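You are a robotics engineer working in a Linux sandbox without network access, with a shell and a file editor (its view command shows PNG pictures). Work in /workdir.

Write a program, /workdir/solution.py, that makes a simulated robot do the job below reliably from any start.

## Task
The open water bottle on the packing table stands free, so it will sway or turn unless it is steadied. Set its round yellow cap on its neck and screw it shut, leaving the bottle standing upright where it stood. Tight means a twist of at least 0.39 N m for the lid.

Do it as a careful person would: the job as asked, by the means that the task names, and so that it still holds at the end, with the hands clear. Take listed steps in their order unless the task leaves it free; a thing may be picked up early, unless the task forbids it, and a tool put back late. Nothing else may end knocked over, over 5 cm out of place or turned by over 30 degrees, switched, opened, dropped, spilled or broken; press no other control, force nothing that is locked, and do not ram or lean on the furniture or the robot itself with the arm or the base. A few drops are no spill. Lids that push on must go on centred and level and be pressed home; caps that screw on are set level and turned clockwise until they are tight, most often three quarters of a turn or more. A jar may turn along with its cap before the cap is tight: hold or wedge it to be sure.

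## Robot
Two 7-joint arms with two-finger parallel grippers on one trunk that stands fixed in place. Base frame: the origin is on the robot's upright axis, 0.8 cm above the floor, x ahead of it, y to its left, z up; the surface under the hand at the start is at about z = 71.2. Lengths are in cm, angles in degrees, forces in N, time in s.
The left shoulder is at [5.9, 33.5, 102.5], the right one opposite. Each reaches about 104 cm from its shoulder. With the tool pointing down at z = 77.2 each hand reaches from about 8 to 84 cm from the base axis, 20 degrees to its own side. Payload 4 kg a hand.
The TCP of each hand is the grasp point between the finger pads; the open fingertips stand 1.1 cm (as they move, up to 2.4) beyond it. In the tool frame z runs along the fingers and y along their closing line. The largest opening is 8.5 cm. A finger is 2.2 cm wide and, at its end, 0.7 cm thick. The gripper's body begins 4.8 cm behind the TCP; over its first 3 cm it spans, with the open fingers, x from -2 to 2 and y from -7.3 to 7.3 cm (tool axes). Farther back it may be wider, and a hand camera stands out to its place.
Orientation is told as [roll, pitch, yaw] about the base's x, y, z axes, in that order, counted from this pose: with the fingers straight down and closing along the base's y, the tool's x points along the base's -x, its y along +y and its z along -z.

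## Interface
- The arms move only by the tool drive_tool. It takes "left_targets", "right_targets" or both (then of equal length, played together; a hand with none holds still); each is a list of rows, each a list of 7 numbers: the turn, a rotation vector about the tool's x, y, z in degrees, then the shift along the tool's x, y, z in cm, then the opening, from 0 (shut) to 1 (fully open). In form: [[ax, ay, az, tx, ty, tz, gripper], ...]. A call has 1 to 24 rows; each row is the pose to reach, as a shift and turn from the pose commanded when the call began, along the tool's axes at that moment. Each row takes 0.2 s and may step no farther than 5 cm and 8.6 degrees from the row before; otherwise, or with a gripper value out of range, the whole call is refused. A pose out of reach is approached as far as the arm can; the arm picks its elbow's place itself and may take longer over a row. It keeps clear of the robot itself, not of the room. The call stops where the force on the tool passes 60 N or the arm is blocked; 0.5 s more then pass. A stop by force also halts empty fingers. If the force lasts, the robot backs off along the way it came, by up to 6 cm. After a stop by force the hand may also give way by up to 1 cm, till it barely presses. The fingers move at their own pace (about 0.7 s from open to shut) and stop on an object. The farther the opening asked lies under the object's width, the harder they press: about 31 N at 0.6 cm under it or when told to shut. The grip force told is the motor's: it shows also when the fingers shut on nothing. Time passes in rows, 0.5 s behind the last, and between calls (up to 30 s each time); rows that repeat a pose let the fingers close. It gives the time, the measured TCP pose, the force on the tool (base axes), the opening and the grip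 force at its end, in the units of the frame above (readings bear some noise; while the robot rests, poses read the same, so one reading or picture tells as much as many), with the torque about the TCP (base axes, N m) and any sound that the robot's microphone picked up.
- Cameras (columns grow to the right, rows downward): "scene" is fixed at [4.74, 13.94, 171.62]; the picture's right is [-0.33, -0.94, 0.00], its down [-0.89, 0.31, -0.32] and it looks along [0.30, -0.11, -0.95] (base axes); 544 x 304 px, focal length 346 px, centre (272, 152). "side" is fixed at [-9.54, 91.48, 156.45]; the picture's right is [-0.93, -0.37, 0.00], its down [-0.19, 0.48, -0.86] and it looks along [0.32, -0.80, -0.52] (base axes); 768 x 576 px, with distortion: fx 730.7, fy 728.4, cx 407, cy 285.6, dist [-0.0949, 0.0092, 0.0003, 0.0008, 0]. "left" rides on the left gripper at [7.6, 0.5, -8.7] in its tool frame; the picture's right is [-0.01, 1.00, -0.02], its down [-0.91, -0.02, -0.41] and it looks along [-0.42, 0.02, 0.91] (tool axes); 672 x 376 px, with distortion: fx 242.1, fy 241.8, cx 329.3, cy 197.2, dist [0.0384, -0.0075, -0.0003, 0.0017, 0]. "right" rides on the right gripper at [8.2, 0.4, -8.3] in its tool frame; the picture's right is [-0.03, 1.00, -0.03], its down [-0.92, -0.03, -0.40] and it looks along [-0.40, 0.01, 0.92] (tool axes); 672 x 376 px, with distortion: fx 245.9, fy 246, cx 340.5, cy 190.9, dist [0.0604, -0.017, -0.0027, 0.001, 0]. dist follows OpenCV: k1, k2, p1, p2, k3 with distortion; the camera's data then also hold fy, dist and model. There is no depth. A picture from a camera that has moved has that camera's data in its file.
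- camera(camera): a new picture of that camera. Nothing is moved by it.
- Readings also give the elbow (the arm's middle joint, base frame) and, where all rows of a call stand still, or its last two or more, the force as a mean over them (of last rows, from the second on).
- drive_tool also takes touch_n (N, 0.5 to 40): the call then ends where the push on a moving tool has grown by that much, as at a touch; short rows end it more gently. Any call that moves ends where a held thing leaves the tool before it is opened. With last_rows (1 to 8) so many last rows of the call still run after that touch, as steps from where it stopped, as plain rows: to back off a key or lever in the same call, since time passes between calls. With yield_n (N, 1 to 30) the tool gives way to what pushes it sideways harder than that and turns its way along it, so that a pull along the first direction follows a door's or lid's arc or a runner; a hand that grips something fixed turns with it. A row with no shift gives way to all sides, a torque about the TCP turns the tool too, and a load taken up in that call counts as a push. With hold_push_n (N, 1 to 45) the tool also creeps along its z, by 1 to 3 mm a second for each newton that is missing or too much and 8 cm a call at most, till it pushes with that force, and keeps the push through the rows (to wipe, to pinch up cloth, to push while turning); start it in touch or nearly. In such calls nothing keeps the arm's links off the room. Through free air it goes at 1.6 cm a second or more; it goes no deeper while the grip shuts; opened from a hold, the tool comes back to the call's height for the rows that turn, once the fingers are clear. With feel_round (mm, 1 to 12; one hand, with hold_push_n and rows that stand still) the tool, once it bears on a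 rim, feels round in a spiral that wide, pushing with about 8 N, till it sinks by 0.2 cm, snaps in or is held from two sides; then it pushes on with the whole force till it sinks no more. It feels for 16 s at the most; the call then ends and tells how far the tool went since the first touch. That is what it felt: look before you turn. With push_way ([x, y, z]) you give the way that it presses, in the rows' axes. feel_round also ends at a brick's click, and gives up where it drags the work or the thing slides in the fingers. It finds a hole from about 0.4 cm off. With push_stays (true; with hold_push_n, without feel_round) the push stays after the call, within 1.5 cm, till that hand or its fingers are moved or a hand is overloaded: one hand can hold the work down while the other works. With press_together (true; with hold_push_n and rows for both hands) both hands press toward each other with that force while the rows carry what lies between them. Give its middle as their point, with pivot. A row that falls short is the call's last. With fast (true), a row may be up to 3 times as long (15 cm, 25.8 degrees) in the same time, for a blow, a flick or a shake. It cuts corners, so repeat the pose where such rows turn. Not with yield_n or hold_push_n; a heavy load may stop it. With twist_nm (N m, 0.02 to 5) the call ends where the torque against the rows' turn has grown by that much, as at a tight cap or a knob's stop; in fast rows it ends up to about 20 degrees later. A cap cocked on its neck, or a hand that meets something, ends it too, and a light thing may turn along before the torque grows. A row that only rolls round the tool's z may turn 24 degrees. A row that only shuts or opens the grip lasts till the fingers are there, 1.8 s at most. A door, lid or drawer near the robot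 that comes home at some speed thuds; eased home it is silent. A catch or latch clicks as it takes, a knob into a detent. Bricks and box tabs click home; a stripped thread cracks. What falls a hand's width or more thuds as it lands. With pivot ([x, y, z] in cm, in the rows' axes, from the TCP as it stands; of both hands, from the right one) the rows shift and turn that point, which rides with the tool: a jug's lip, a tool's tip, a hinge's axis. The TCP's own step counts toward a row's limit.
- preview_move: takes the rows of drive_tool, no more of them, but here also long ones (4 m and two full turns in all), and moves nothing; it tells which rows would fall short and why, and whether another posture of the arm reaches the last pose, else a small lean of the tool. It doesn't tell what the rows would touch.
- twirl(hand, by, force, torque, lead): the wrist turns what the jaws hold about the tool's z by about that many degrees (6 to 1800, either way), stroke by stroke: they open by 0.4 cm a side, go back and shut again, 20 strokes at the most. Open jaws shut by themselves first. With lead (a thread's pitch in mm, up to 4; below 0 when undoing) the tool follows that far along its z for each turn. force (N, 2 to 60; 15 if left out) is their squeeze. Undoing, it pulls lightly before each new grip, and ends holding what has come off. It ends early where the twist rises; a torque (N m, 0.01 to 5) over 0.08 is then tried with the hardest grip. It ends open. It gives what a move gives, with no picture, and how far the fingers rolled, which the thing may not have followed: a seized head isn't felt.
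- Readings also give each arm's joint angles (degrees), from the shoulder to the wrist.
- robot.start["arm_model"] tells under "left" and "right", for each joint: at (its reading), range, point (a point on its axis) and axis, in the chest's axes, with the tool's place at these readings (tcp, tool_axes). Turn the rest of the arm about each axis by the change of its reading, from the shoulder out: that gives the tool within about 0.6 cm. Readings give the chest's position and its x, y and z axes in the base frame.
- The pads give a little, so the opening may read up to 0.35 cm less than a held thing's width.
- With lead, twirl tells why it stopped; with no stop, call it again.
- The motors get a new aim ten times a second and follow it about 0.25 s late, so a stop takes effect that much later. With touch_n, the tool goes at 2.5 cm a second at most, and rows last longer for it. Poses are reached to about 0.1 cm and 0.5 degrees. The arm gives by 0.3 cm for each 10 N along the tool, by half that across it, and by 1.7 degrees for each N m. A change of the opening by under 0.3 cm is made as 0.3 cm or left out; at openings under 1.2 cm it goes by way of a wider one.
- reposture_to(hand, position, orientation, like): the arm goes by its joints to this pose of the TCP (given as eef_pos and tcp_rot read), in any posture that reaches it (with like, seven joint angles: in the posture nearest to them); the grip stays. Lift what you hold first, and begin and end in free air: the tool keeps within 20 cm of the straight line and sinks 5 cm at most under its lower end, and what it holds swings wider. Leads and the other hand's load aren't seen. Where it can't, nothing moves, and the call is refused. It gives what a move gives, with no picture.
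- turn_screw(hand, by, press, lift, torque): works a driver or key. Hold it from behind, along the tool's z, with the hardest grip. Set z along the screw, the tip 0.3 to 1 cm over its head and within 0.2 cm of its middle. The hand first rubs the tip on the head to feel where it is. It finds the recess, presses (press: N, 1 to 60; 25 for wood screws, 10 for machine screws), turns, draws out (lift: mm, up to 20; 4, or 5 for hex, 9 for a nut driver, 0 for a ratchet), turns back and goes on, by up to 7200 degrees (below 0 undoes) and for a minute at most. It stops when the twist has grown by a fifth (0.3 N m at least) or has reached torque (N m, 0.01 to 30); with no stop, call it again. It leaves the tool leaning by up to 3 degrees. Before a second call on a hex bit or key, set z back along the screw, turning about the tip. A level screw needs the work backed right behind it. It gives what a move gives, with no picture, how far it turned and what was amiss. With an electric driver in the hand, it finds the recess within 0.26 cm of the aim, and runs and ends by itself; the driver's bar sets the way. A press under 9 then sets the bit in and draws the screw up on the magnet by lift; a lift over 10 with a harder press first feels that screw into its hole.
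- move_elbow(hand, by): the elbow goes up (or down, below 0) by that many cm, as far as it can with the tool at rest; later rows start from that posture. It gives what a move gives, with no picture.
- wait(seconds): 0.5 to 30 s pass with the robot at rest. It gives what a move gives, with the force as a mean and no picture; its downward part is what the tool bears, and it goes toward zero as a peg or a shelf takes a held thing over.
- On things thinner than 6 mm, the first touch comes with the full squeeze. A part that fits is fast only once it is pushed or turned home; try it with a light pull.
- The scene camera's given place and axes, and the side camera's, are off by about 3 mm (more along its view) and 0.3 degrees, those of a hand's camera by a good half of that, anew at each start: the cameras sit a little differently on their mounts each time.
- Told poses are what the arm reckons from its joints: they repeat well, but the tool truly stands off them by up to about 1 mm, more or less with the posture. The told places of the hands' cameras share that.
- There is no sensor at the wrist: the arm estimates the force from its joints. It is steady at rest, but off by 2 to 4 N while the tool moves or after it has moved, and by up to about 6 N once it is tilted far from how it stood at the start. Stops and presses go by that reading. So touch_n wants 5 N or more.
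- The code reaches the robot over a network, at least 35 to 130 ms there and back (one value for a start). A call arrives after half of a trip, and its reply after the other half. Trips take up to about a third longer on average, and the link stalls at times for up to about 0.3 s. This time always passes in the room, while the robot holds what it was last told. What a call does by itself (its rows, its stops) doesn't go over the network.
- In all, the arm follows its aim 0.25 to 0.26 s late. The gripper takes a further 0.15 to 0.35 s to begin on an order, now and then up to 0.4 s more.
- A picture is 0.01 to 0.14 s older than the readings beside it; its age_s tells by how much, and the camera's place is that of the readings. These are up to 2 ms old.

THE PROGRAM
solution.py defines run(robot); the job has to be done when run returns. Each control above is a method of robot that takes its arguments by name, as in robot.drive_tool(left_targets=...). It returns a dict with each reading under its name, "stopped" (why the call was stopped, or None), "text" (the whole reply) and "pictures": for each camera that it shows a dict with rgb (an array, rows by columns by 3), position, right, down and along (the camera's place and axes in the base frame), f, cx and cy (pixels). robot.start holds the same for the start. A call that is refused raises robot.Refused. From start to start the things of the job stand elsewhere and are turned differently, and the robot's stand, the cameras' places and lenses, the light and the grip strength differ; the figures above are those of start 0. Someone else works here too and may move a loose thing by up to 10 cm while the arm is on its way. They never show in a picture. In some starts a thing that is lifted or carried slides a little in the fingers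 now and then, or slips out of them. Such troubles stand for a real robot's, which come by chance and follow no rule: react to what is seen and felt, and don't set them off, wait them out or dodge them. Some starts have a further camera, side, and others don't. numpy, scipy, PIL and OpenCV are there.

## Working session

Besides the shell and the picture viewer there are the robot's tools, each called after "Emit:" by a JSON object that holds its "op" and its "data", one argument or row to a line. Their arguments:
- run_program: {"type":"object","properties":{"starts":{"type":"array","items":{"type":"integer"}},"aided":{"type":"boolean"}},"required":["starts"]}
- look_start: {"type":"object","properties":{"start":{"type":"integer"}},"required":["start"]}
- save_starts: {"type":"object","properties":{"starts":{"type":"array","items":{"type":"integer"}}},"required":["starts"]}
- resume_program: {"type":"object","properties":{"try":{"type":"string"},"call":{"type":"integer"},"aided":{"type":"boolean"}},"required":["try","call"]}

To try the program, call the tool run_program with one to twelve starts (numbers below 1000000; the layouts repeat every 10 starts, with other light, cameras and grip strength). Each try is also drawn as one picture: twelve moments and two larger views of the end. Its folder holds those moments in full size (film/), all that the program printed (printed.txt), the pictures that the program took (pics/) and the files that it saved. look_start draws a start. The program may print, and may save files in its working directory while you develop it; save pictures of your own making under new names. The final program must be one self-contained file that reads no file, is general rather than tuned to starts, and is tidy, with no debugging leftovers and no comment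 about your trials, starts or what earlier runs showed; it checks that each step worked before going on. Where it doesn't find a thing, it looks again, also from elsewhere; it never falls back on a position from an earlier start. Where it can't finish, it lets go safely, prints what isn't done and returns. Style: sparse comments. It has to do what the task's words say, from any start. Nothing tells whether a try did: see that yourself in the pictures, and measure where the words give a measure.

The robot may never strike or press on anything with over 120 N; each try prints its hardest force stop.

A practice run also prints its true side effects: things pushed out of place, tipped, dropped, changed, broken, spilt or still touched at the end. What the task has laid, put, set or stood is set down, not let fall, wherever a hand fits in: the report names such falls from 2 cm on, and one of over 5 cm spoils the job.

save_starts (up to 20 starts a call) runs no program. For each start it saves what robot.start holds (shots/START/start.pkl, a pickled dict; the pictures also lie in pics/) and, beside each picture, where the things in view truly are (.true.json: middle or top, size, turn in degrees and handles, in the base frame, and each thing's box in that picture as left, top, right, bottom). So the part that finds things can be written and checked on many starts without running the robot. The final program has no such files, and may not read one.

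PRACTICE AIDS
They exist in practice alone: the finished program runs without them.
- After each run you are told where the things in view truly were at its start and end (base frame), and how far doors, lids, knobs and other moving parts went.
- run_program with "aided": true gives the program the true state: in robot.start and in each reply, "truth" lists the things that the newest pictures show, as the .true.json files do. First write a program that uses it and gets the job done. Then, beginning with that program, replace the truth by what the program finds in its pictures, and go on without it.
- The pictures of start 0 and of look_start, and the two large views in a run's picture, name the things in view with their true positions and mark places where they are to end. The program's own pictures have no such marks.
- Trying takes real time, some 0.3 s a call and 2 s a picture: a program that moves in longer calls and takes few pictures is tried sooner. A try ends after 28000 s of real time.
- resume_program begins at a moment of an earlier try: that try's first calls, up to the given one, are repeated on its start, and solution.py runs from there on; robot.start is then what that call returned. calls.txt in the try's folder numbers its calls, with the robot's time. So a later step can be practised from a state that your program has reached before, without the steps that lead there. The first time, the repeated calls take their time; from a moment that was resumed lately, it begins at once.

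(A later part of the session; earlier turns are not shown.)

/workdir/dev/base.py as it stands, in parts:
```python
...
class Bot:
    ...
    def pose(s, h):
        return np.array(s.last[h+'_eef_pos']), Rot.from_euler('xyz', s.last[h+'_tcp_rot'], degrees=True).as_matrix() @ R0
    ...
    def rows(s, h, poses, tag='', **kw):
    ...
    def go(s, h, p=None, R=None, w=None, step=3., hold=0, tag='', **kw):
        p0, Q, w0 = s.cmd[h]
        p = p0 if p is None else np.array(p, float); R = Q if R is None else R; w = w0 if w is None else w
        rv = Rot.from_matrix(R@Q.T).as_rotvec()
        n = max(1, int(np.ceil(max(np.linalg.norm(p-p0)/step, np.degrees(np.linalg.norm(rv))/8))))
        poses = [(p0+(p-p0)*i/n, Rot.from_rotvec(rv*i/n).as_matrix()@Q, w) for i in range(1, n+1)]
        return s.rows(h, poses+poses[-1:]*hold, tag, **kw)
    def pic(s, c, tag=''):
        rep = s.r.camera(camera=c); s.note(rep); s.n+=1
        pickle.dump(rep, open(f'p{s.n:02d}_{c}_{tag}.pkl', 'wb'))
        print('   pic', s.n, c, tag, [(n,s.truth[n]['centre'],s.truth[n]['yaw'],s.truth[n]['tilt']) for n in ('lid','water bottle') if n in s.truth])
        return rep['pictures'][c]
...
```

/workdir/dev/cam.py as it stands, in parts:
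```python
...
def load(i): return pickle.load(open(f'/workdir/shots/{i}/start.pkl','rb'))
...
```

Emit:
{"op": "resume_program", "data": {
  "try": "003_start3",
  "call": 56,
  "aided": true
}}

```text
start 3: the program ran to its end; ended at 91 s after 27 calls; force stops 0; side effects: water bottle broken; picture: runs/021_start3/film.png
truly, at the start (base frame, cm): water bottle middle [53.8, 15.4, 81.7], turned -174.0 degrees; storage box rear latch middle [79.3, 16.3, 85.1], turned to 92.0 degrees (shut 0.0, open 120.0); sponge middle [69.1, 29.5, 72.7]; cotton swab middle [84.1, 27.5, 76.1], turned 121.0 degrees
truly, at the end (base frame, cm): water bottle middle [53.9, 15.2, 81.7], turned 139.0 degrees; lid middle [53.9, 15.2, 92.1], turned 174.0 degrees; sponge middle [69.1, 29.5, 72.7]; storage box rear latch middle [79.3, 16.3, 85.1], turned to 92.0 degrees (shut 0.0, open 120.0); spare zip bag middle [76.5, 5.6, 71.4]; spare zip bag middle [76.4, 5.7, 71.2]; spare zip bag middle [76.3, 4.8, 71.2]; spare zip bag middle [76.4, 5.0, 71.4]; spare zip bag middle [76.7, 5.5, 71.3]; spare zip bag middle [76.9, 5.4, 71.1]; cotton swab middle [81.5, 28.1, 73.1], turned 111.0 degrees; cotton swab middle [82.3, 27.5, 73.9], turned 113.0 degrees; cotton swab middle [82.7, 27.6, 72.9], turned 93.0 degrees; cotton swab middle [84.1, 27.5, 76.1], turned 121.0 degrees; cotton swab middle [84.5, 26.3, 75.2], turned -69.0 degrees; cotton swab middle [84.7, 25.7, 74.3], turned 123.0 degrees
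truly, parts that move: storage box rear latch turns from 0 (shut) to 120 (open) degrees: 92 at the start, 92 to 92 on the way, 92 at the end
   STOP stopped in row 1 (left hand): the held thing left the tool; the commanded pose is now the 
5.62 8.1
   STOP stopped in row 1 (left hand): the held thing left the tool; the commanded pose is now the 
[53.83, 15.29, 94.11] [0.5, -1.6, 0.1]
turned -0.1 -0.0 -0.56 0.06 2.6 5.62 [53.83, 15.31, 94.06] [0.4, -0.1, 0.6]
   pic 1 left turned [('lid', [53.9, 15.3, 92.1], -135.0, 0), ('water bottle', [53.9, 15.3, 81.7], -178.0, 0)]
turned 0.3 -0.1 -0.65 0.11 2.7 5.62 [53.86, 15.31, 94.06] [0.1, -0.2, 0.6]
   pic 2 left turned [('lid', [53.9, 15.2, 92.1], -145.0, 0), ('water bottle', [53.9, 15.2, 81.7], 174.0, 0)]
turned 0.3 -0.3 -0.71 0.03 4.2 5.7 [53.87, 15.31, 94.05] [1.2, -0.2, 1.0]
   pic 3 left turned [('lid', [53.9, 15.3, 92.1], -155.0, 0), ('water bottle', [53.9, 15.3, 81.7], 167.0, 0)]
turned 0.3 -0.3 -0.7 0.11 5.4 5.74 [53.88, 15.31, 94.05] [1.4, -1.1, 0.3]
   pic 4 left turned [('lid', [53.9, 15.2, 92.1], -166.0, 0), ('water bottle', [53.9, 15.2, 81.7], 157.0, 0)]
turned 0.1 -0.2 -0.6 -0.1 3.5 5.7 [53.89, 15.31, 94.05] [1.4, -0.7, -0.6]
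   pic 5 left turned [('lid', [53.9, 15.2, 92.1], -176.0, 0), ('water bottle', [53.9, 15.2, 81.7], 147.0, 0)]
turned 0.3 -0.5 -0.69 0.14 5.6 5.77 [53.89, 15.32, 94.05] [0.3, -1.0, 0.9]
   pic 6 left turned [('lid', [53.9, 15.3, 92.1], 173.0, 0), ('water bottle', [53.9, 15.3, 81.7], 138.0, 0)]
-0.0
[(5.51, 14.2), (5.51, 15.0), (5.51, 14.4), (5.51, 14.8), (5.51, 14.8), (5.51, 14.8), (5.51, 14.3), (5.51, 14.6)]
```

```bash
cd /workdir; cat > dev/e2.py <<'E'
def run(robot):
    b = Bot(robot)
    b.show=lambda *a: None
    b.go('right',w=4.5)
    p,R,_=b.cmd['left']
    for w0,w in ((7,5.8),(7,5.3),(5.8,5.3)):
        print(w0,w)
        for n in range(1,7):
            b.go('left',p,R,w=7)
            if w0<7: b.go('left',p,R,w=w0)
            t0=b.last['time']
            rep=b.rows('left',[(p+R[:,2]*.06*((i+1)%2),R,w) for i in range(n)])
            print('  ',n,[f"{r['time']-t0:.1f}:{r['left_opening']}/{r['left_finger_force']}" for r in [rep,robot.wait(seconds=.5),robot.wait(seconds=.5)]])
E
cat dev/base.py dev/e2.py > solution.py
```

```text
(no output)
```

Emit:
{"op": "resume_program", "data": {
  "try": "003_start3",
  "call": 56
}}

```text
start 3: the program ran to its end; ended at 164 s after 79 calls; force stops 0; side effects: water bottle is still touched; picture: runs/022_start3/film.png
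truly, at the start (base frame, cm): water bottle middle [53.8, 15.4, 81.7], turned -174.0 degrees; storage box rear latch middle [79.3, 16.3, 85.1], turned to 92.0 degrees (shut 0.0, open 120.0); sponge middle [69.1, 29.5, 72.7]; cotton swab middle [84.1, 27.5, 76.1], turned 121.0 degrees
truly, at the end (base frame, cm): water bottle middle [54.2, 15.0, 81.7], turned 178.0 degrees; lid middle [54.2, 15.0, 92.2], turned -92.0 degrees; sponge middle [69.1, 29.5, 72.7]; storage box rear latch middle [79.3, 16.3, 85.1], turned to 92.0 degrees (shut 0.0, open 120.0); spare zip bag middle [76.5, 5.6, 71.4]; spare zip bag middle [76.4, 5.7, 71.2]; spare zip bag middle [76.3, 4.8, 71.2]; spare zip bag middle [76.4, 5.0, 71.4]; spare zip bag middle [76.7, 5.5, 71.3]; spare zip bag middle [76.9, 5.4, 71.1]; cotton swab middle [81.5, 28.1, 73.1], turned 111.0 degrees; cotton swab middle [82.3, 27.5, 73.9], turned 113.0 degrees; cotton swab middle [82.7, 27.6, 72.9], turned 93.0 degrees; cotton swab middle [84.1, 27.5, 76.1], turned 121.0 degrees; cotton swab middle [84.5, 26.3, 75.2], turned -69.0 degrees; cotton swab middle [84.7, 25.7, 74.3], turned 123.0 degrees
truly, parts that move: storage box rear latch turns from 0 (shut) to 120 (open) degrees: 92 at the start, 92 to 92 on the way, 92 at the end
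7 5.8
   STOP stopped in row 1 (left hand): the held thing left the tool; the commanded pose is now the 
   1 ['2.0:5.99/4.3', '3.1:6.22/0.1', '4.1:5.88/0.8']
   2 ['1.3:5.85/2.4', '2.4:5.85/2.1', '3.5:5.85/2.3']
   STOP stopped in row 3 (left hand): the held thing left the tool; the commanded pose is now the 
   3 ['1.8:5.88/0.1', '2.8:5.88/1.8', '3.9:5.88/1.9']
   4 ['1.8:5.88/2.5', '2.8:5.88/3.0', '3.9:5.88/2.7']
   STOP stopped in row 5 (left hand): the held thing left the tool; the commanded pose is now the 
   5 ['1.9:5.88/1.0', '3.0:5.88/1.6', '4.0:5.92/2.0']
   STOP stopped in row 4 (left hand): the held thing left the tool; the commanded pose is now the 
   6 ['1.4:5.88/2.2', '2.4:5.85/2.2', '3.5:5.85/2.0']
7 5.3
   1 ['1.9:5.55/10.7', '3.0:5.55/10.9', '4.0:5.55/11.1']
   2 ['2.1:5.51/10.6', '3.2:5.51/10.6', '4.3:5.51/10.3']
   3 ['2.3:5.51/11.1', '3.3:5.51/11.0', '4.4:5.51/10.7']
   4 ['2.3:5.51/10.3', '3.4:5.51/10.2', '4.4:5.51/10.0']
   5 ['2.1:5.51/10.6', '3.2:5.51/10.7', '4.2:5.51/10.4']
   6 ['2.4:5.51/10.0', '3.4:5.51/10.1', '4.5:5.51/10.4']
5.8 5.3
   1 ['1.7:5.55/9.3', '2.8:5.48/11.0', '3.8:5.48/11.2']
   2 ['1.8:5.51/9.2', '2.9:5.51/8.6', '4.0:5.51/9.0']
   3 ['1.5:5.48/10.5', '2.6:5.48/10.6', '3.6:5.48/10.7']
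   4 ['2.2:5.48/9.9', '3.3:5.48/10.1', '4.3:5.48/10.3']
   5 ['1.8:5.48/9.9', '2.8:5.48/10.0', '3.9:5.48/10.2']
   6 ['2.2:5.51/9.0', '3.2:5.51/8.4', '4.3:5.51/8.3']
```

```bash
cd /workdir; cat > dev/e2.py <<'E'
def run(robot):
    b = Bot(robot)
    b.show=lambda *a: None
    b.cmd['right'][2]=0
    for w in (5.9,5.58):
        b.go('left', w=w); print(b.last['time'],b.last['left_opening'], b.last['left_finger_force'], b.last['left_ft_force'], b.last['right_ft_force'])
    print([(r['time'],r['left_opening'],r['left_finger_force']) for r in [robot.wait(seconds=.5) for i in range(3)]])
E
cat dev/base.py dev/e2.py > solution.py
```

```text
(no output)
```

Emit:
{"op": "resume_program", "data": {
  "try": "003_start3",
  "call": 56,
  "aided": true
}}

```text
start 3: the program ran to its end; ended at 68 s after 5 calls; force stops 0; side effects: water bottle broken; water bottle is still touched; water bottle/cap is still touched; picture: runs/023_start3/film.png
truly, at the start (base frame, cm): water bottle middle [53.8, 15.4, 81.7], turned -174.0 degrees; storage box rear latch middle [79.3, 16.3, 85.1], turned to 92.0 degrees (shut 0.0, open 120.0); sponge middle [69.1, 29.5, 72.7]; cotton swab middle [84.1, 27.5, 76.1], turned 121.0 degrees
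truly, at the end (base frame, cm): water bottle middle [53.9, 15.3, 81.8], turned -176.0 degrees; lid middle [53.8, 15.4, 92.2], turned -85.0 degrees; sponge middle [69.1, 29.5, 72.7]; storage box rear latch middle [79.3, 16.3, 85.1], turned to 92.0 degrees (shut 0.0, open 120.0); spare zip bag middle [76.5, 5.6, 71.4]; spare zip bag middle [76.4, 5.7, 71.2]; spare zip bag middle [76.3, 4.8, 71.2]; spare zip bag middle [76.4, 5.0, 71.4]; spare zip bag middle [76.7, 5.5, 71.3]; spare zip bag middle [76.9, 5.4, 71.1]; cotton swab middle [81.5, 28.1, 73.1], turned 111.0 degrees; cotton swab middle [82.3, 27.5, 73.9], turned 113.0 degrees; cotton swab middle [82.7, 27.6, 72.9], turned 93.0 degrees; cotton swab middle [84.1, 27.5, 76.1], turned 121.0 degrees; cotton swab middle [84.5, 26.3, 75.2], turned -69.0 degrees; cotton swab middle [84.7, 25.7, 74.3], turned 123.0 degrees
truly, parts that move: storage box rear latch turns from 0 (shut) to 120 (open) degrees: 92 at the start, 92 to 92 on the way, 92 at the end
   STOP stopped in row 1 (left hand): the held thing left the tool; the commanded pose is now the 
64.1 6.03 0.1 [4.5, 3.1, -0.9] [0.3, -1.7, 0.5]
65.3 5.62 8.1 [4.0, 3.5, -0.6] [0.5, -2.2, 0.5]
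[(66.3, 5.77, 0.0), (67.4, 5.44, 23.0), (68.4, 5.7, 2.5)]
```

```bash
cd /workdir; python3 - <<'E'
import pickle,glob,cv2,numpy as np
def g(f):
    f=glob.glob('runs/'+f+'*.pkl')[0]; return list(pickle.load(open(f,'rb'))['pictures'].values())[0]['rgb'][:,:,::-1].copy()
def gam(i): return (255*(i/255.)**.6).astype(np.uint8)
a=[cv2.resize(gam(g(f))[150:376,120:570],(675,339)) for f in ('003_start3/p07','005_start3/p01')]
b=[cv2.resize(gam(g('011_start12/p14'))[100:213,170:395],(675,339),interpolation=cv2.INTER_CUBIC),cv2.resize(gam(g('011_start5/p16'))[60:286,120:570],(675,339),interpolation=cv2.INTER_CUBIC)]
cv2.imwrite('dev/s.png',np.vstack([np.hstack(a),np.hstack(b)]))
E
```

```text
(no output)
```

View /workdir/dev/s.png

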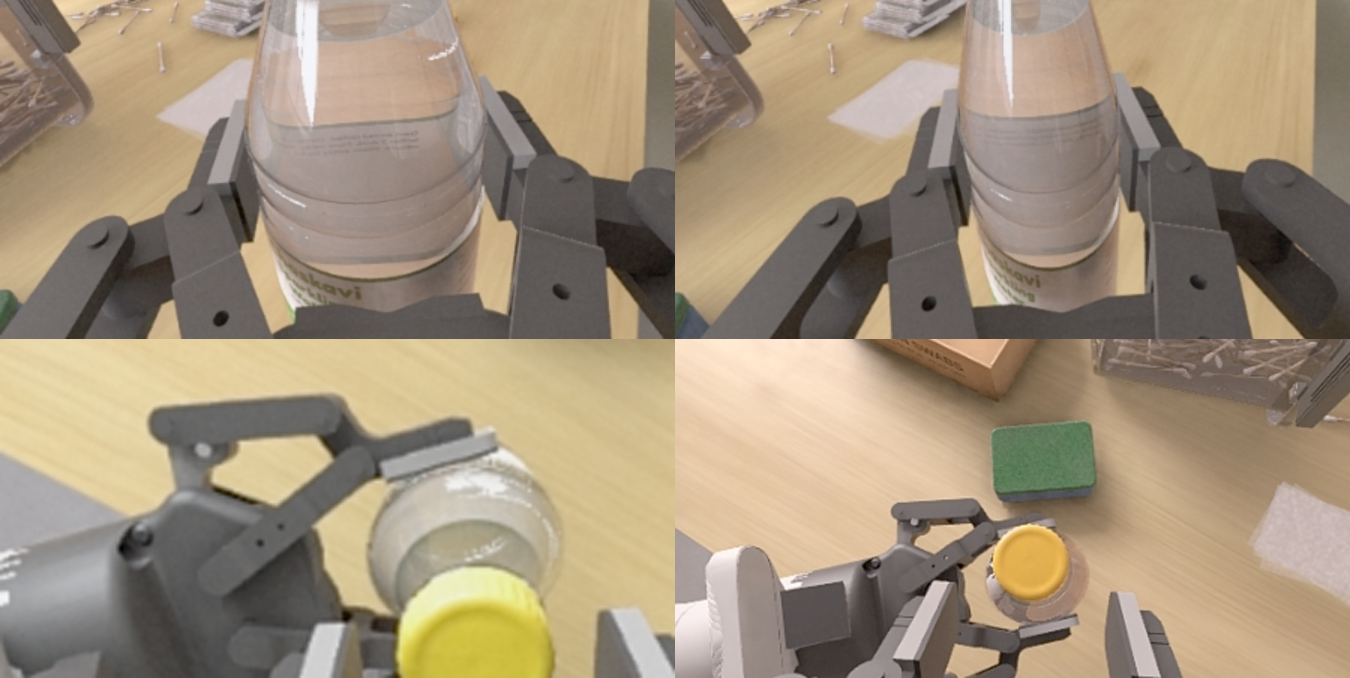

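```bash
cd /workdir; python3 - <<'E'
import pickle,glob
for f in ('011_start12/p06','011_start12/p17','005_start3/p01','005_start3/p03'):
    r=pickle.load(open(glob.glob('runs/'+f+'*.pkl')[0],'rb')); t=r['truth']
    t=t['things'] if isinstance(t,dict) else t
    print(f,list(r.keys()),[o for o in t if o['name'] in('water bottle','lid')])
E
```

```text
011_start12/p06 ['stopped', 'text', 'taken', 'truth', 'pictures'] [{'name': 'water bottle', 'centre': [38.2, 30.0, 83.3], 'size': [6.4, 6.4, 21.3], 'yaw': -159.0, 'tilt': 0, 'foot_top_z': [72.6, 93.9]}]
011_start12/p17 ['stopped', 'text', 'taken', 'truth', 'pictures'] [{'name': 'water bottle', 'centre': [38.3, 30.0, 83.3], 'size': [6.4, 6.4, 21.3], 'yaw': -159.0, 'tilt': 0, 'foot_top_z': [72.6, 93.9]}, {'name': 'lid', 'centre': [38.3, 30.0, 93.6], 'size': [3.2, 3.2, 1.3], 'yaw': 136.0, 'tilt': 0, 'foot_top_z': [93.0, 94.3]}]
005_start3/p01 ['stopped', 'text', 'taken', 'truth', 'pictures'] [{'name': 'water bottle', 'centre': [53.9, 15.3, 81.8], 'size': [6.4, 6.4, 21.3], 'yaw': -177.0, 'tilt': 0, 'foot_top_z': [71.1, 92.4]}, {'name': 'lid', 'centre': [53.9, 15.3, 92.1], 'size': [3.2, 3.2, 1.3], 'yaw': -140.0, 'tilt': 0, 'foot_top_z': [91.5, 92.8]}]
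005_start3/p03 ['stopped', 'text', 'taken', 'truth', 'pictures'] [{'name': 'water bottle', 'centre': [53.8, 15.3, 81.8], 'size': [6.4, 6.4, 21.3], 'yaw': 175.0, 'tilt': 0, 'foot_top_z': [71.1, 92.4]}, {'name': 'lid', 'centre': [53.8, 15.3, 92.1], 'size': [3.2, 3.2, 1.3], 'yaw': -167.0, 'tilt': 0, 'foot_top_z': [91.4, 92.8]}]
```

```bash
cd /workdir; cat > dev/e2.py <<'E'
WS=(5.4,5.35,5.3,5.25,5.2,5.4,5.35,5.3,5.25,5.2,5.15,5.15)
def run(robot):
    b = Bot(robot)
    b.show=lambda *a: None
    for w in WS:
        b.go('left',w=7); t0=b.last['time']
        rep=b.go('left',w=w)
        print(w,[f"{r['time']-t0:.1f}:{r['left_opening']}/{r['left_finger_force']}" for r in [rep,robot.wait(seconds=.5),robot.wait(seconds=.5)]])
E
cat dev/base.py dev/e2.py > solution.py
```

```text
(no output)
```

Emit:
{"op": "resume_program", "data": {
  "try": "011_start12",
  "call": 33
}}

```text
start 12: the program ran to its end; ended at 110 s after 48 calls; force stops 0; side effects: water bottle broken; water bottle is still touched; picture: runs/024_start12/film.png
truly, at the start (base frame, cm): water bottle middle [38.2, 30.0, 83.3], turned -159.0 degrees; storage box rear latch middle [61.4, 12.2, 86.6], turned to 92.0 degrees (shut 0.0, open 120.0); lid middle [40.9, -9.2, 73.3], turned 51.0 degrees; spare zip bag middle [56.5, 1.4, 72.8]; spare zip bag middle [56.9, 2.2, 73.0]; spare zip bag middle [56.6, 1.6, 72.9]; spare zip bag middle [56.8, 2.3, 72.7]; spare zip bag middle [57.0, 1.9, 72.8]; spare zip bag middle [57.1, 1.8, 72.6]; cotton swab pack middle [63.0, -11.3, 77.1], turned 85.0 degrees; cotton swab pack middle [63.4, -11.1, 75.3], turned 85.0 degrees; cotton swab pack middle [63.4, -18.3, 78.9], turned 84.0 degrees; cotton swab middle [69.4, 12.8, 75.6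], turned 99.0 degrees; cotton swab pack middle [65.3, -10.2, 73.5], turned 85.0 degrees; sponge middle [52.3, 31.5, 74.2]; cotton swab middle [69.5, 17.2, 77.4], turned 151.0 degrees
truly, at the end (base frame, cm): water bottle middle [38.4, 29.7, 83.3], turned -155.0 degrees; lid middle [38.4, 29.7, 93.9], turned 48.0 degrees; sponge middle [52.3, 31.5, 74.2]; storage box rear latch middle [61.4, 12.2, 86.6], turned to 92.0 degrees (shut 0.0, open 120.0); cotton swab middle [65.6, 23.4, 74.7], turned 101.0 degrees; cotton swab middle [66.3, 22.7, 75.4], turned 103.0 degrees; cotton swab middle [66.6, 22.8, 74.4], turned 83.0 degrees; cotton swab middle [67.6, 25.9, 73.9], turned 162.0 degrees; cotton swab middle [68.0, 22.4, 77.6], turned 112.0 degrees; cotton swab middle [67.8, 23.0, 74.9], turned 105.0 degrees; cotton swab middle [67.7, 23.8, 73.6], turned 86.0 degrees; card packing tray middle [64.7, 45.1, 75.6], turned 87.0 degrees; cotton swab middle [67.8, 23.2, 74.3], turned -103.0 degrees; cotton swab middle [68.2, 21.2, 76.7], turned -78.0 degrees; cotton swab middle [68.3, 20.6, 75.9], turned 113.0 degrees; cotton swab middle [69.3, 24.7, 75.1], turned -161.0 degrees
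truly, parts that move: storage box rear latch turns from 0 (shut) to 120 (open) degrees: 92 at the start, 92 to 92 on the way, 92 at the end
5.4 ['2.0:5.68/14.7', '3.0:5.68/14.5', '4.1:5.68/13.9']
5.35 ['1.9:5.6/16.6', '3.0:5.6/16.5', '4.0:5.6/16.3']
5.3 ['1.8:5.57/16.8', '2.9:5.57/17.1', '4.0:5.57/17.0']
5.25 ['1.8:5.57/17.5', '2.8:5.57/17.0', '3.9:5.57/17.8']
5.2 ['2.3:5.43/15.0', '3.4:5.43/14.4', '4.4:5.43/15.1']
   STOP stopped in row 1 (left hand): the held thing left the tool; the commanded pose is now the 
5.4 ['2.2:5.52/3.3', '3.2:5.49/4.0', '4.3:5.49/3.6']
   STOP stopped in row 1 (left hand): the held thing left the tool; the commanded pose is now the 
5.35 ['2.0:5.49/0.4', '3.1:5.21/27.6', '4.1:5.4/4.1']
5.3 ['1.1:5.4/3.2', '2.2:5.4/2.8', '3.3:5.4/3.4']
5.25 ['1.6:5.29/6.3', '2.6:5.32/6.4', '3.7:5.32/6.3']
5.2 ['1.2:5.32/5.1', '2.2:5.32/5.8', '3.3:5.32/5.5']
5.15 ['1.4:5.29/7.2', '2.5:5.29/5.9', '3.6:5.29/5.8']
   STOP stopped in row 1 (left hand): the held thing left the tool; the commanded pose is now the 
5.15 ['2.2:5.24/8.1', '3.3:5.21/9.7', '4.4:5.21/10.2']
```

```bash
cd /workdir; cat > dev/e2.py <<'E'
def run(robot):
    b = Bot(robot)
    b.show=lambda *a: None
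    b.cmd['right'][2]=0
    L0=b.pose('left')[1]
    def tw(): return round(Rot.from_matrix(b.pose('left')[1]@L0.T).as_rotvec(degrees=True)[2],2)
    b.go('right', b.cmd['right'][0]-Z*.75,step=.2); print(b.last['right_eef_pos'], b.last['right_ft_force'])
    for k in range(5):
        p,R,w=b.cmd['right']
        rep=b.rows('right',[(p-Z*.001*a, Rot.from_euler('z',-a,degrees=True).as_matrix()@R,0) for a in np.arange(1,15 if k==0 else 4)*3.5])
        print('turned',Rot.from_matrix(b.pose('right')[1]@b.cmd['right'][1].T).as_rotvec(degrees=True)[2].round(1), tw(), rep['left_torque'][2], rep['right_torque'][2], rep['left_finger_force'], rep['left_opening'],b.last['right_eef_pos'], b.last['right_ft_force'])
        b.pic('left','turned')
    b.go('right', b.pose('right')[0]+Z*.1)
    b.go('right', w=4.5, tag='open'); print(tw())
    b.go('left', w=8.5)
E
cat dev/base.py dev/e2.py > solution.py
```

```text
(no output)
```

Emit:
{"op": "resume_program", "data": {
  "try": "003_start3",
  "call": 56,
  "aided": true
}}

```text
start 3: the program ran to its end; ended at 77 s after 14 calls; force stops 0; side effects: none; picture: runs/025_start3/film.png
truly, at the start (base frame, cm): water bottle middle [53.8, 15.4, 81.7], turned -174.0 degrees; storage box rear latch middle [79.3, 16.3, 85.1], turned to 92.0 degrees (shut 0.0, open 120.0); sponge middle [69.1, 29.5, 72.7]; cotton swab middle [84.1, 27.5, 76.1], turned 121.0 degrees
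truly, at the end (base frame, cm): water bottle middle [53.8, 15.3, 81.7], turned 144.0 degrees; lid middle [53.8, 15.3, 92.1], turned -176.0 degrees; sponge middle [69.1, 29.5, 72.7]; storage box rear latch middle [79.3, 16.3, 85.1], turned to 92.0 degrees (shut 0.0, open 120.0); spare zip bag middle [76.5, 5.6, 71.4]; spare zip bag middle [76.4, 5.7, 71.2]; spare zip bag middle [76.3, 4.8, 71.2]; spare zip bag middle [76.4, 5.0, 71.4]; spare zip bag middle [76.7, 5.5, 71.3]; spare zip bag middle [76.9, 5.4, 71.1]; cotton swab middle [81.5, 28.1, 73.1], turned 111.0 degrees; cotton swab middle [82.3, 27.5, 73.9], turned 113.0 degrees; cotton swab middle [82.7, 27.6, 72.9], turned 93.0 degrees; cotton swab middle [84.1, 27.5, 76.1], turned 121.0 degrees; cotton swab middle [84.5, 26.3, 75.2], turned -69.0 degrees; cotton swab middle [84.7, 25.7, 74.3], turned 123.0 degrees
truly, parts that move: storage box rear latch turns from 0 (shut) to 120 (open) degrees: 92 at the start, 92 to 92 on the way, 92 at the end
[53.73, 15.39, 94.12] [-1.3, -2.2, 8.7]
turned 0.3 -0.0 -0.54 -0.01 0.9 6.25 [53.74, 15.37, 94.06] [1.4, -1.2, 9.8]
   pic 1 left turned [('lid', [53.8, 15.3, 92.1], -134.0, 0), ('water bottle', [53.8, 15.3, 81.7], -177.0, 0)]
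turned 0.2 0.1 -0.51 0.0 0.4 6.25 [53.79, 15.28, 94.06] [-0.2, -1.9, 9.2]
   pic 2 left turned [('lid', [53.8, 15.2, 92.1], -145.0, 0), ('water bottle', [53.8, 15.2, 81.7], 173.0, 0)]
turned 0.2 -0.2 -0.68 0.0 1.3 6.29 [53.76, 15.5, 94.05] [-1.8, -0.9, 9.7]
   pic 3 left turned [('lid', [53.8, 15.5, 92.1], -155.0, 0), ('water bottle', [53.8, 15.5, 81.7], 164.0, 0)]
turned 0.4 -0.0 -0.59 0.06 1.3 6.25 [53.74, 15.47, 94.04] [-1.6, -0.1, 9.6]
   pic 4 left turned [('lid', [53.8, 15.4, 92.1], -165.0, 0), ('water bottle', [53.7, 15.4, 81.7], 155.0, 0)]
turned 0.1 -0.0 -0.61 -0.07 0.2 6.25 [53.81, 15.45, 94.05] [0.9, -0.7, 8.9]
   pic 5 left turned [('lid', [53.8, 15.4, 92.1], -176.0, 0), ('water bottle', [53.9, 15.4, 81.7], 144.0, 0)]
0.0
```

```bash
cd /workdir && ls . dev runs && cat dev/cam.py dev/base.py dev/e3.py
```

```text
.:
dev
pics
runs
shots
solution.py
start0

dev:
base.py
cam.py
e1.py
e2.py
e3.py
m1.png
m2.png
m3.png
mont.py
s.png
sheet.py
y.py

runs:
002_start9
003_start3
004_start3
005_start3
006_start3
007_start3
008_start3
009_start3
011_start0
011_start12
011_start5
011_start9
012_start12
013_start12
014_start12
015_start12
016_start12
017_start3
018_start12
019_start12
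020_start12
021_start3
022_start3
023_start3
024_start12
025_start3
import numpy as np, cv2, pickle, json, glob
def axes(p): return np.array([p['right'],p['down'],p['along']],float)
def K(p): return np.array([[p['f'],0,p['cx']],[0,p.get('fy',p['f']),p['cy']],[0,0,1.]])
def proj(p,P):
    c=(np.atleast_2d(P)-np.array(p['position']))@axes(p).T
    uv,_=cv2.projectPoints(c.astype(float),np.zeros(3),np.zeros(3),K(p),np.array(p.get('dist',np.zeros(5)),float))
    return uv[:,0]
def ray(p,uv):
    n=cv2.undistortPoints(np.array(uv,float).reshape(-1,1,2),K(p),np.array(p.get('dist',np.zeros(5)),float))[:,0]
    return np.c_[n,np.ones(len(n))]@axes(p)
def onz(p,uv,z):
    r=ray(p,uv); o=np.array(p['position'])
    return o+r*((z-o[2])/r[:,2:3])
def load(i): return pickle.load(open(f'/workdir/shots/{i}/start.pkl','rb'))
def truth(i):
    d={}
    for f in glob.glob(f'/workdir/shots/{i}/pics/*.true.json'):
        for o in json.load(open(f))['things']: d[o['name']]=o
    return d
CAPS={0:(45.8,-10.4),1:(44.7,-19.5),2:(40.9,-9.2),3:(66.2,-15.8),4:(38.9,-13.3),5:(78.2,-12.3),6:(46.6,-11.1),7:(82.1,-9.9),8:(54.2,-3.2),9:(86.6,-7.8)}
def gt(i):
    b=truth(i)['water bottle']; z=b['foot_top_z'][0]
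    return np.array([*CAPS[i%10],z+.65]), np.array([*b['centre'][:2],z+19.5])
import numpy as np, cv2, pickle
from scipy.spatial.transform import Rotation as Rot
R0 = np.diag([-1., 1, -1])
def ori(yaw, lean): return Rot.from_euler('yz', [lean, yaw], degrees=True).as_matrix() @ R0
def tip(w): return 1.1 + 0.935*(np.sqrt(5.715**2-(w/2-.49)**2)-4.3)
class Bot:
    def __init__(s, robot):
        s.r = robot; s.last = robot.start; s.cmd = {}; s.truth = {}; s.n=0
        s.note(robot.start)
        for h in ('left', 'right'):
            s.cmd[h] = [*s.pose(h), s.last[h+'_opening']]
    def note(s, rep):
        s.last = {**s.last, **rep}
        t = rep.get('truth') or []
        if isinstance(t, dict): t = t['things']
        for o in t: s.truth[o['name']] = o
    def pose(s, h):
        return np.array(s.last[h+'_eef_pos']), Rot.from_euler('xyz', s.last[h+'_tcp_rot'], degrees=True).as_matrix() @ R0
    def show(s, h, tag=''):
        l = s.last; p, R = s.pose(h)
        print(f"{tag} t={l['time']} {h} p={l[h+'_eef_pos']} rot={l[h+'_tcp_rot']} err={np.round(p-s.cmd[h][0],2)} {np.round(Rot.from_matrix(R@s.cmd[h][1].T).as_rotvec(degrees=True),1)} F={l[h+'_ft_force']} T={l[h+'_torque']} o={l[h+'_opening']} g={l[h+'_finger_force']} q={np.round(l[h+'_joint angles']).astype(int).tolist()} stop={l['stopped']}")
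    def rows(s, h, poses, tag='', **kw):
        for k in range(0, len(poses), 24):
            p0, Q, _ = s.cmd[h]; part = poses[k:k+24]
            rows = [[*Rot.from_matrix(Q.T@R).as_rotvec(degrees=True), *(Q.T@(p-p0)), min(1, w/8.5)] for p, R, w in part]
            rep = s.r.drive_tool(**{h+'_targets': [[float(x) for x in r] for r in rows]}, **kw)
            s.note(rep); s.cmd[h] = list(part[-1]); s.show(h, tag)
            if rep['stopped']:
                print('   STOP',rep['stopped'][:90])
                s.cmd[h][:2] = s.pose(h); return rep
        return rep
    def go(s, h, p=None, R=None, w=None, step=3., hold=0, tag='', **kw):
        p0, Q, w0 = s.cmd[h]
        p = p0 if p is None else np.array(p, float); R = Q if R is None else R; w = w0 if w is None else w
        rv = Rot.from_matrix(R@Q.T).as_rotvec()
        n = max(1, int(np.ceil(max(np.linalg.norm(p-p0)/step, np.degrees(np.linalg.norm(rv))/8))))
        poses = [(p0+(p-p0)*i/n, Rot.from_rotvec(rv*i/n).as_matrix()@Q, w) for i in range(1, n+1)]
        return s.rows(h, poses+poses[-1:]*hold, tag, **kw)
    def pic(s, c, tag=''):
        rep = s.r.camera(camera=c); s.note(rep); s.n+=1
        pickle.dump(rep, open(f'p{s.n:02d}_{c}_{tag}.pkl', 'wb'))
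        print('   pic', s.n, c, tag, [(n,s.truth[n]['centre'],s.truth[n]['yaw'],s.truth[n]['tilt']) for n in ('lid','water bottle') if n in s.truth])
        return rep['pictures'][c]
Z = np.array([0,0,1.])
def att(h, lean): return ori(h-180, lean)
def u(h): return np.array([np.cos(np.radians(h)),np.sin(np.radians(h)),0])
SL=np.array([6,33.3,102.5]); SR=np.array([6,-33.3,102.5])
def bend(S,p,R):
    v=p-31*R[:,2]-S; d=np.linalg.norm(v)
    if not 25<d<73: return d,180
    a=np.arccos((42.1**2+d*d-31.4**2)/(2*42.1*d)); n=v/d; up=Z-n*n[2]; up/=np.linalg.norm(up)
    f=v-42.1*(np.cos(a)*n+np.sin(a)*up)
    return d,np.degrees(np.arccos(f@R[:,2]/31.4))
def run(robot):
    b = Bot(robot)
    B = np.array(b.truth['water bottle']['centre']); zt = b.truth['water bottle']['foot_top_z'][0]
    p0=b.cmd['left'][0]; P=np.array([36,44,107.])
    b.rows('left',[(p0+(P-p0)*s,att(180+120*s,80*s*s),8.5) for s in np.linspace(0,1,25)[1:]],'survey')
    b.note(robot.move_elbow(hand='left',by=30)); b.show('left','elbow')
    b.pic('left','survey')
    b.go('right',[52,-14,108],att(30,15)); b.pic('right','survey')
    G = np.array([B[0],B[1],zt+11.5])
    for phi in range(-50,-125,-5):
        q=[bend(SL,G-u(phi)*s,att(phi,90)) for s in (0,8,16)]
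        if all(d>30 and a<103 for d,a in q): break
    print('phi',phi,np.round(q)); d=u(phi)
    b.go('left', G-d*16+Z*19, att(phi,90)); b.pic('left','high')
    b.go('left', G-d*16); b.pic('left','pre')
    b.note(robot.move_elbow(hand='left',by=20)); b.show('left','elbow')
    B = np.array(b.truth['water bottle']['centre']); G = np.array([B[0],B[1],zt+11.5])
    b.go('left', G-d*6); b.pic('left','pre2')
    b.go('left', G, step=1)
    b.go('left', w=5.85, tag='grip'); b.pic('left','grip')
    C = np.array(b.truth['lid']['centre'])
    def tcp(c,h,t):
        R=att(h,t); tr=np.radians(t)
        return c+Z*(-.65+.18+1.1*np.sin(tr))+u(h)*min(.5,np.tan(tr))-R[:,2]*2.32, R
    hc=np.degrees(np.arctan2(*(C-SR)[1::-1])); hb=np.degrees(np.arctan2(*(B-SR)[1::-1]))
    N=np.array([B[0],B[1],zt+21.35])
    for t in range(0,50,2):
        if bend(SR,*tcp(C,hc,t))[0]<71.8 and bend(SR,*tcp(N+Z*2,hb+35,t))[0]<71.8: break
    print('lean',t,hc,hb)
    b.go('right',*tcp(C+Z*14,hc,t),w=5.5); b.pic('right','near')
    C = np.array(b.truth['lid']['centre'])
    b.go('right',*tcp(C+Z*2.5,hc,t)); b.pic('right','near2')
    b.go('right',*tcp(C-Z*1.5,hc,t),step=.2,touch_n=6,tag='touch')
    print('touch dz',b.cmd['right'][0]-tcp(C,hc,t)[0])
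    b.go('right',b.cmd['right'][0]+Z*.5); C[2]+=(b.cmd['right'][0]-tcp(C,hc,t)[0])[2]
    b.go('right', w=0, tag='grip'); b.pic('right','grip')
    b.go('right',*tcp(C+Z*24,hc,t)); b.pic('right','lift')
    B = np.array(b.truth['water bottle']['centre']); N[:2]=B[:2]; h=hb+35
    b.go('right',*tcp(N+Z*2-u(h)*4+u(h-90)*7,h,t)); b.pic('right','aside')
    b.go('right',*tcp(N+Z*2,h,t)); b.pic('right','over')
    b.go('right',*tcp(N-Z*1,h,t),step=.15,touch_n=6,tag='seat'); b.pic('right','on')
    dz=(b.cmd['right'][0]-tcp(N,h,t)[0])[2]; print('seat dz',dz,'rise',N[2]+dz-C[2]); N[2]+=dz
    for k in range(6):
        rep=b.rows('right',[(*tcp(N-Z*a*.001,h-a,t),0) for a in np.linspace(0,70,19)[1:]],'turn',twist_nm=.6)
        b.show('left','   hold')
        if rep['stopped']: break
        N[2]-=.07
        b.go('right',w=4.5)
        if k==0: b.go('left',w=5.0,tag='firm'); b.pic('right','open1')
        b.rows('right',[(*tcp(N,h-a,t),4.5) for a in np.linspace(70,0,10)[1:]])
        if k==0: b.pic('right','open2')
        b.go('right',w=0)
    b.go('right',w=5); b.show('left','   hold')
    b.go('right',b.cmd['right'][0]-b.cmd['right'][1][:,2]*2-u(hb)*1); b.pic('right','end')
    b.go('left', w=8.5); b.go('left', G-d*7); b.pic('left','end')
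```

```bash
cd /workdir && cat dev/sheet.py; ls runs/011_start5 runs/011_start5/pics | head -80; python dev/sheet.py runs/011_start5 dev/s.png 3 1 2 3 4 5 6 7 8 9 10 11 12
```

```text
import sys, glob, pickle, cv2, numpy as np
d, out, cols = sys.argv[1], sys.argv[2], int(sys.argv[3])
ims=[]
for n in sys.argv[4:]:
    f=glob.glob(f'{d}/p{int(n):02d}_*.pkl')[0]
    r=pickle.load(open(f,'rb')); p=list(r['pictures'].values())[0]
    im=cv2.resize(p['rgb'][:,:,::-1],(672,376)).copy(); cv2.putText(im,f.split('/')[-1][:-4],(5,15),0,0.5,(0,0,255),1); ims.append(im)
while len(ims)%cols: ims.append(np.zeros_like(ims[0]))
cv2.imwrite(out,np.vstack([np.hstack(ims[i:i+cols]) for i in range(0,len(ims),cols)]))
runs/011_start5:
calls.txt
film
film.png
p01_left_survey.pkl
p02_right_survey.pkl
p03_left_high.pkl
p04_left_pre.pkl
p05_left_pre2.pkl
p06_left_grip.pkl
p07_right_near.pkl
p08_right_near2.pkl
p09_right_grip.pkl
p10_right_lift.pkl
p11_right_aside.pkl
p12_right_over.pkl
p13_right_on.pkl
p14_right_open1.pkl
p15_right_open2.pkl
p16_right_end.pkl
p17_left_end.pkl
pics
printed.txt
solution.py

runs/011_start5/pics:
000_left.json
000_left.png
000_right.json
000_right.png
000_scene.json
000_scene.png
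000_side.json
000_side.png
004_left.json
004_left.png
007_right.json
007_right.png
009_left.json
009_left.png
012_left.json
012_left.png
015_left.json
015_left.png
019_left.json
019_left.png
021_right.json
021_right.png
023_right.json
023_right.png
028_right.json
028_right.png
030_right.json
030_right.png
033_right.json
033_right.png
035_right.json
035_right.png
038_right.json
038_right.png
043_right.json
043_right.png
045_right.json
045_right.png
067_right.json
067_right.png
070_left.json
070_left.png
```

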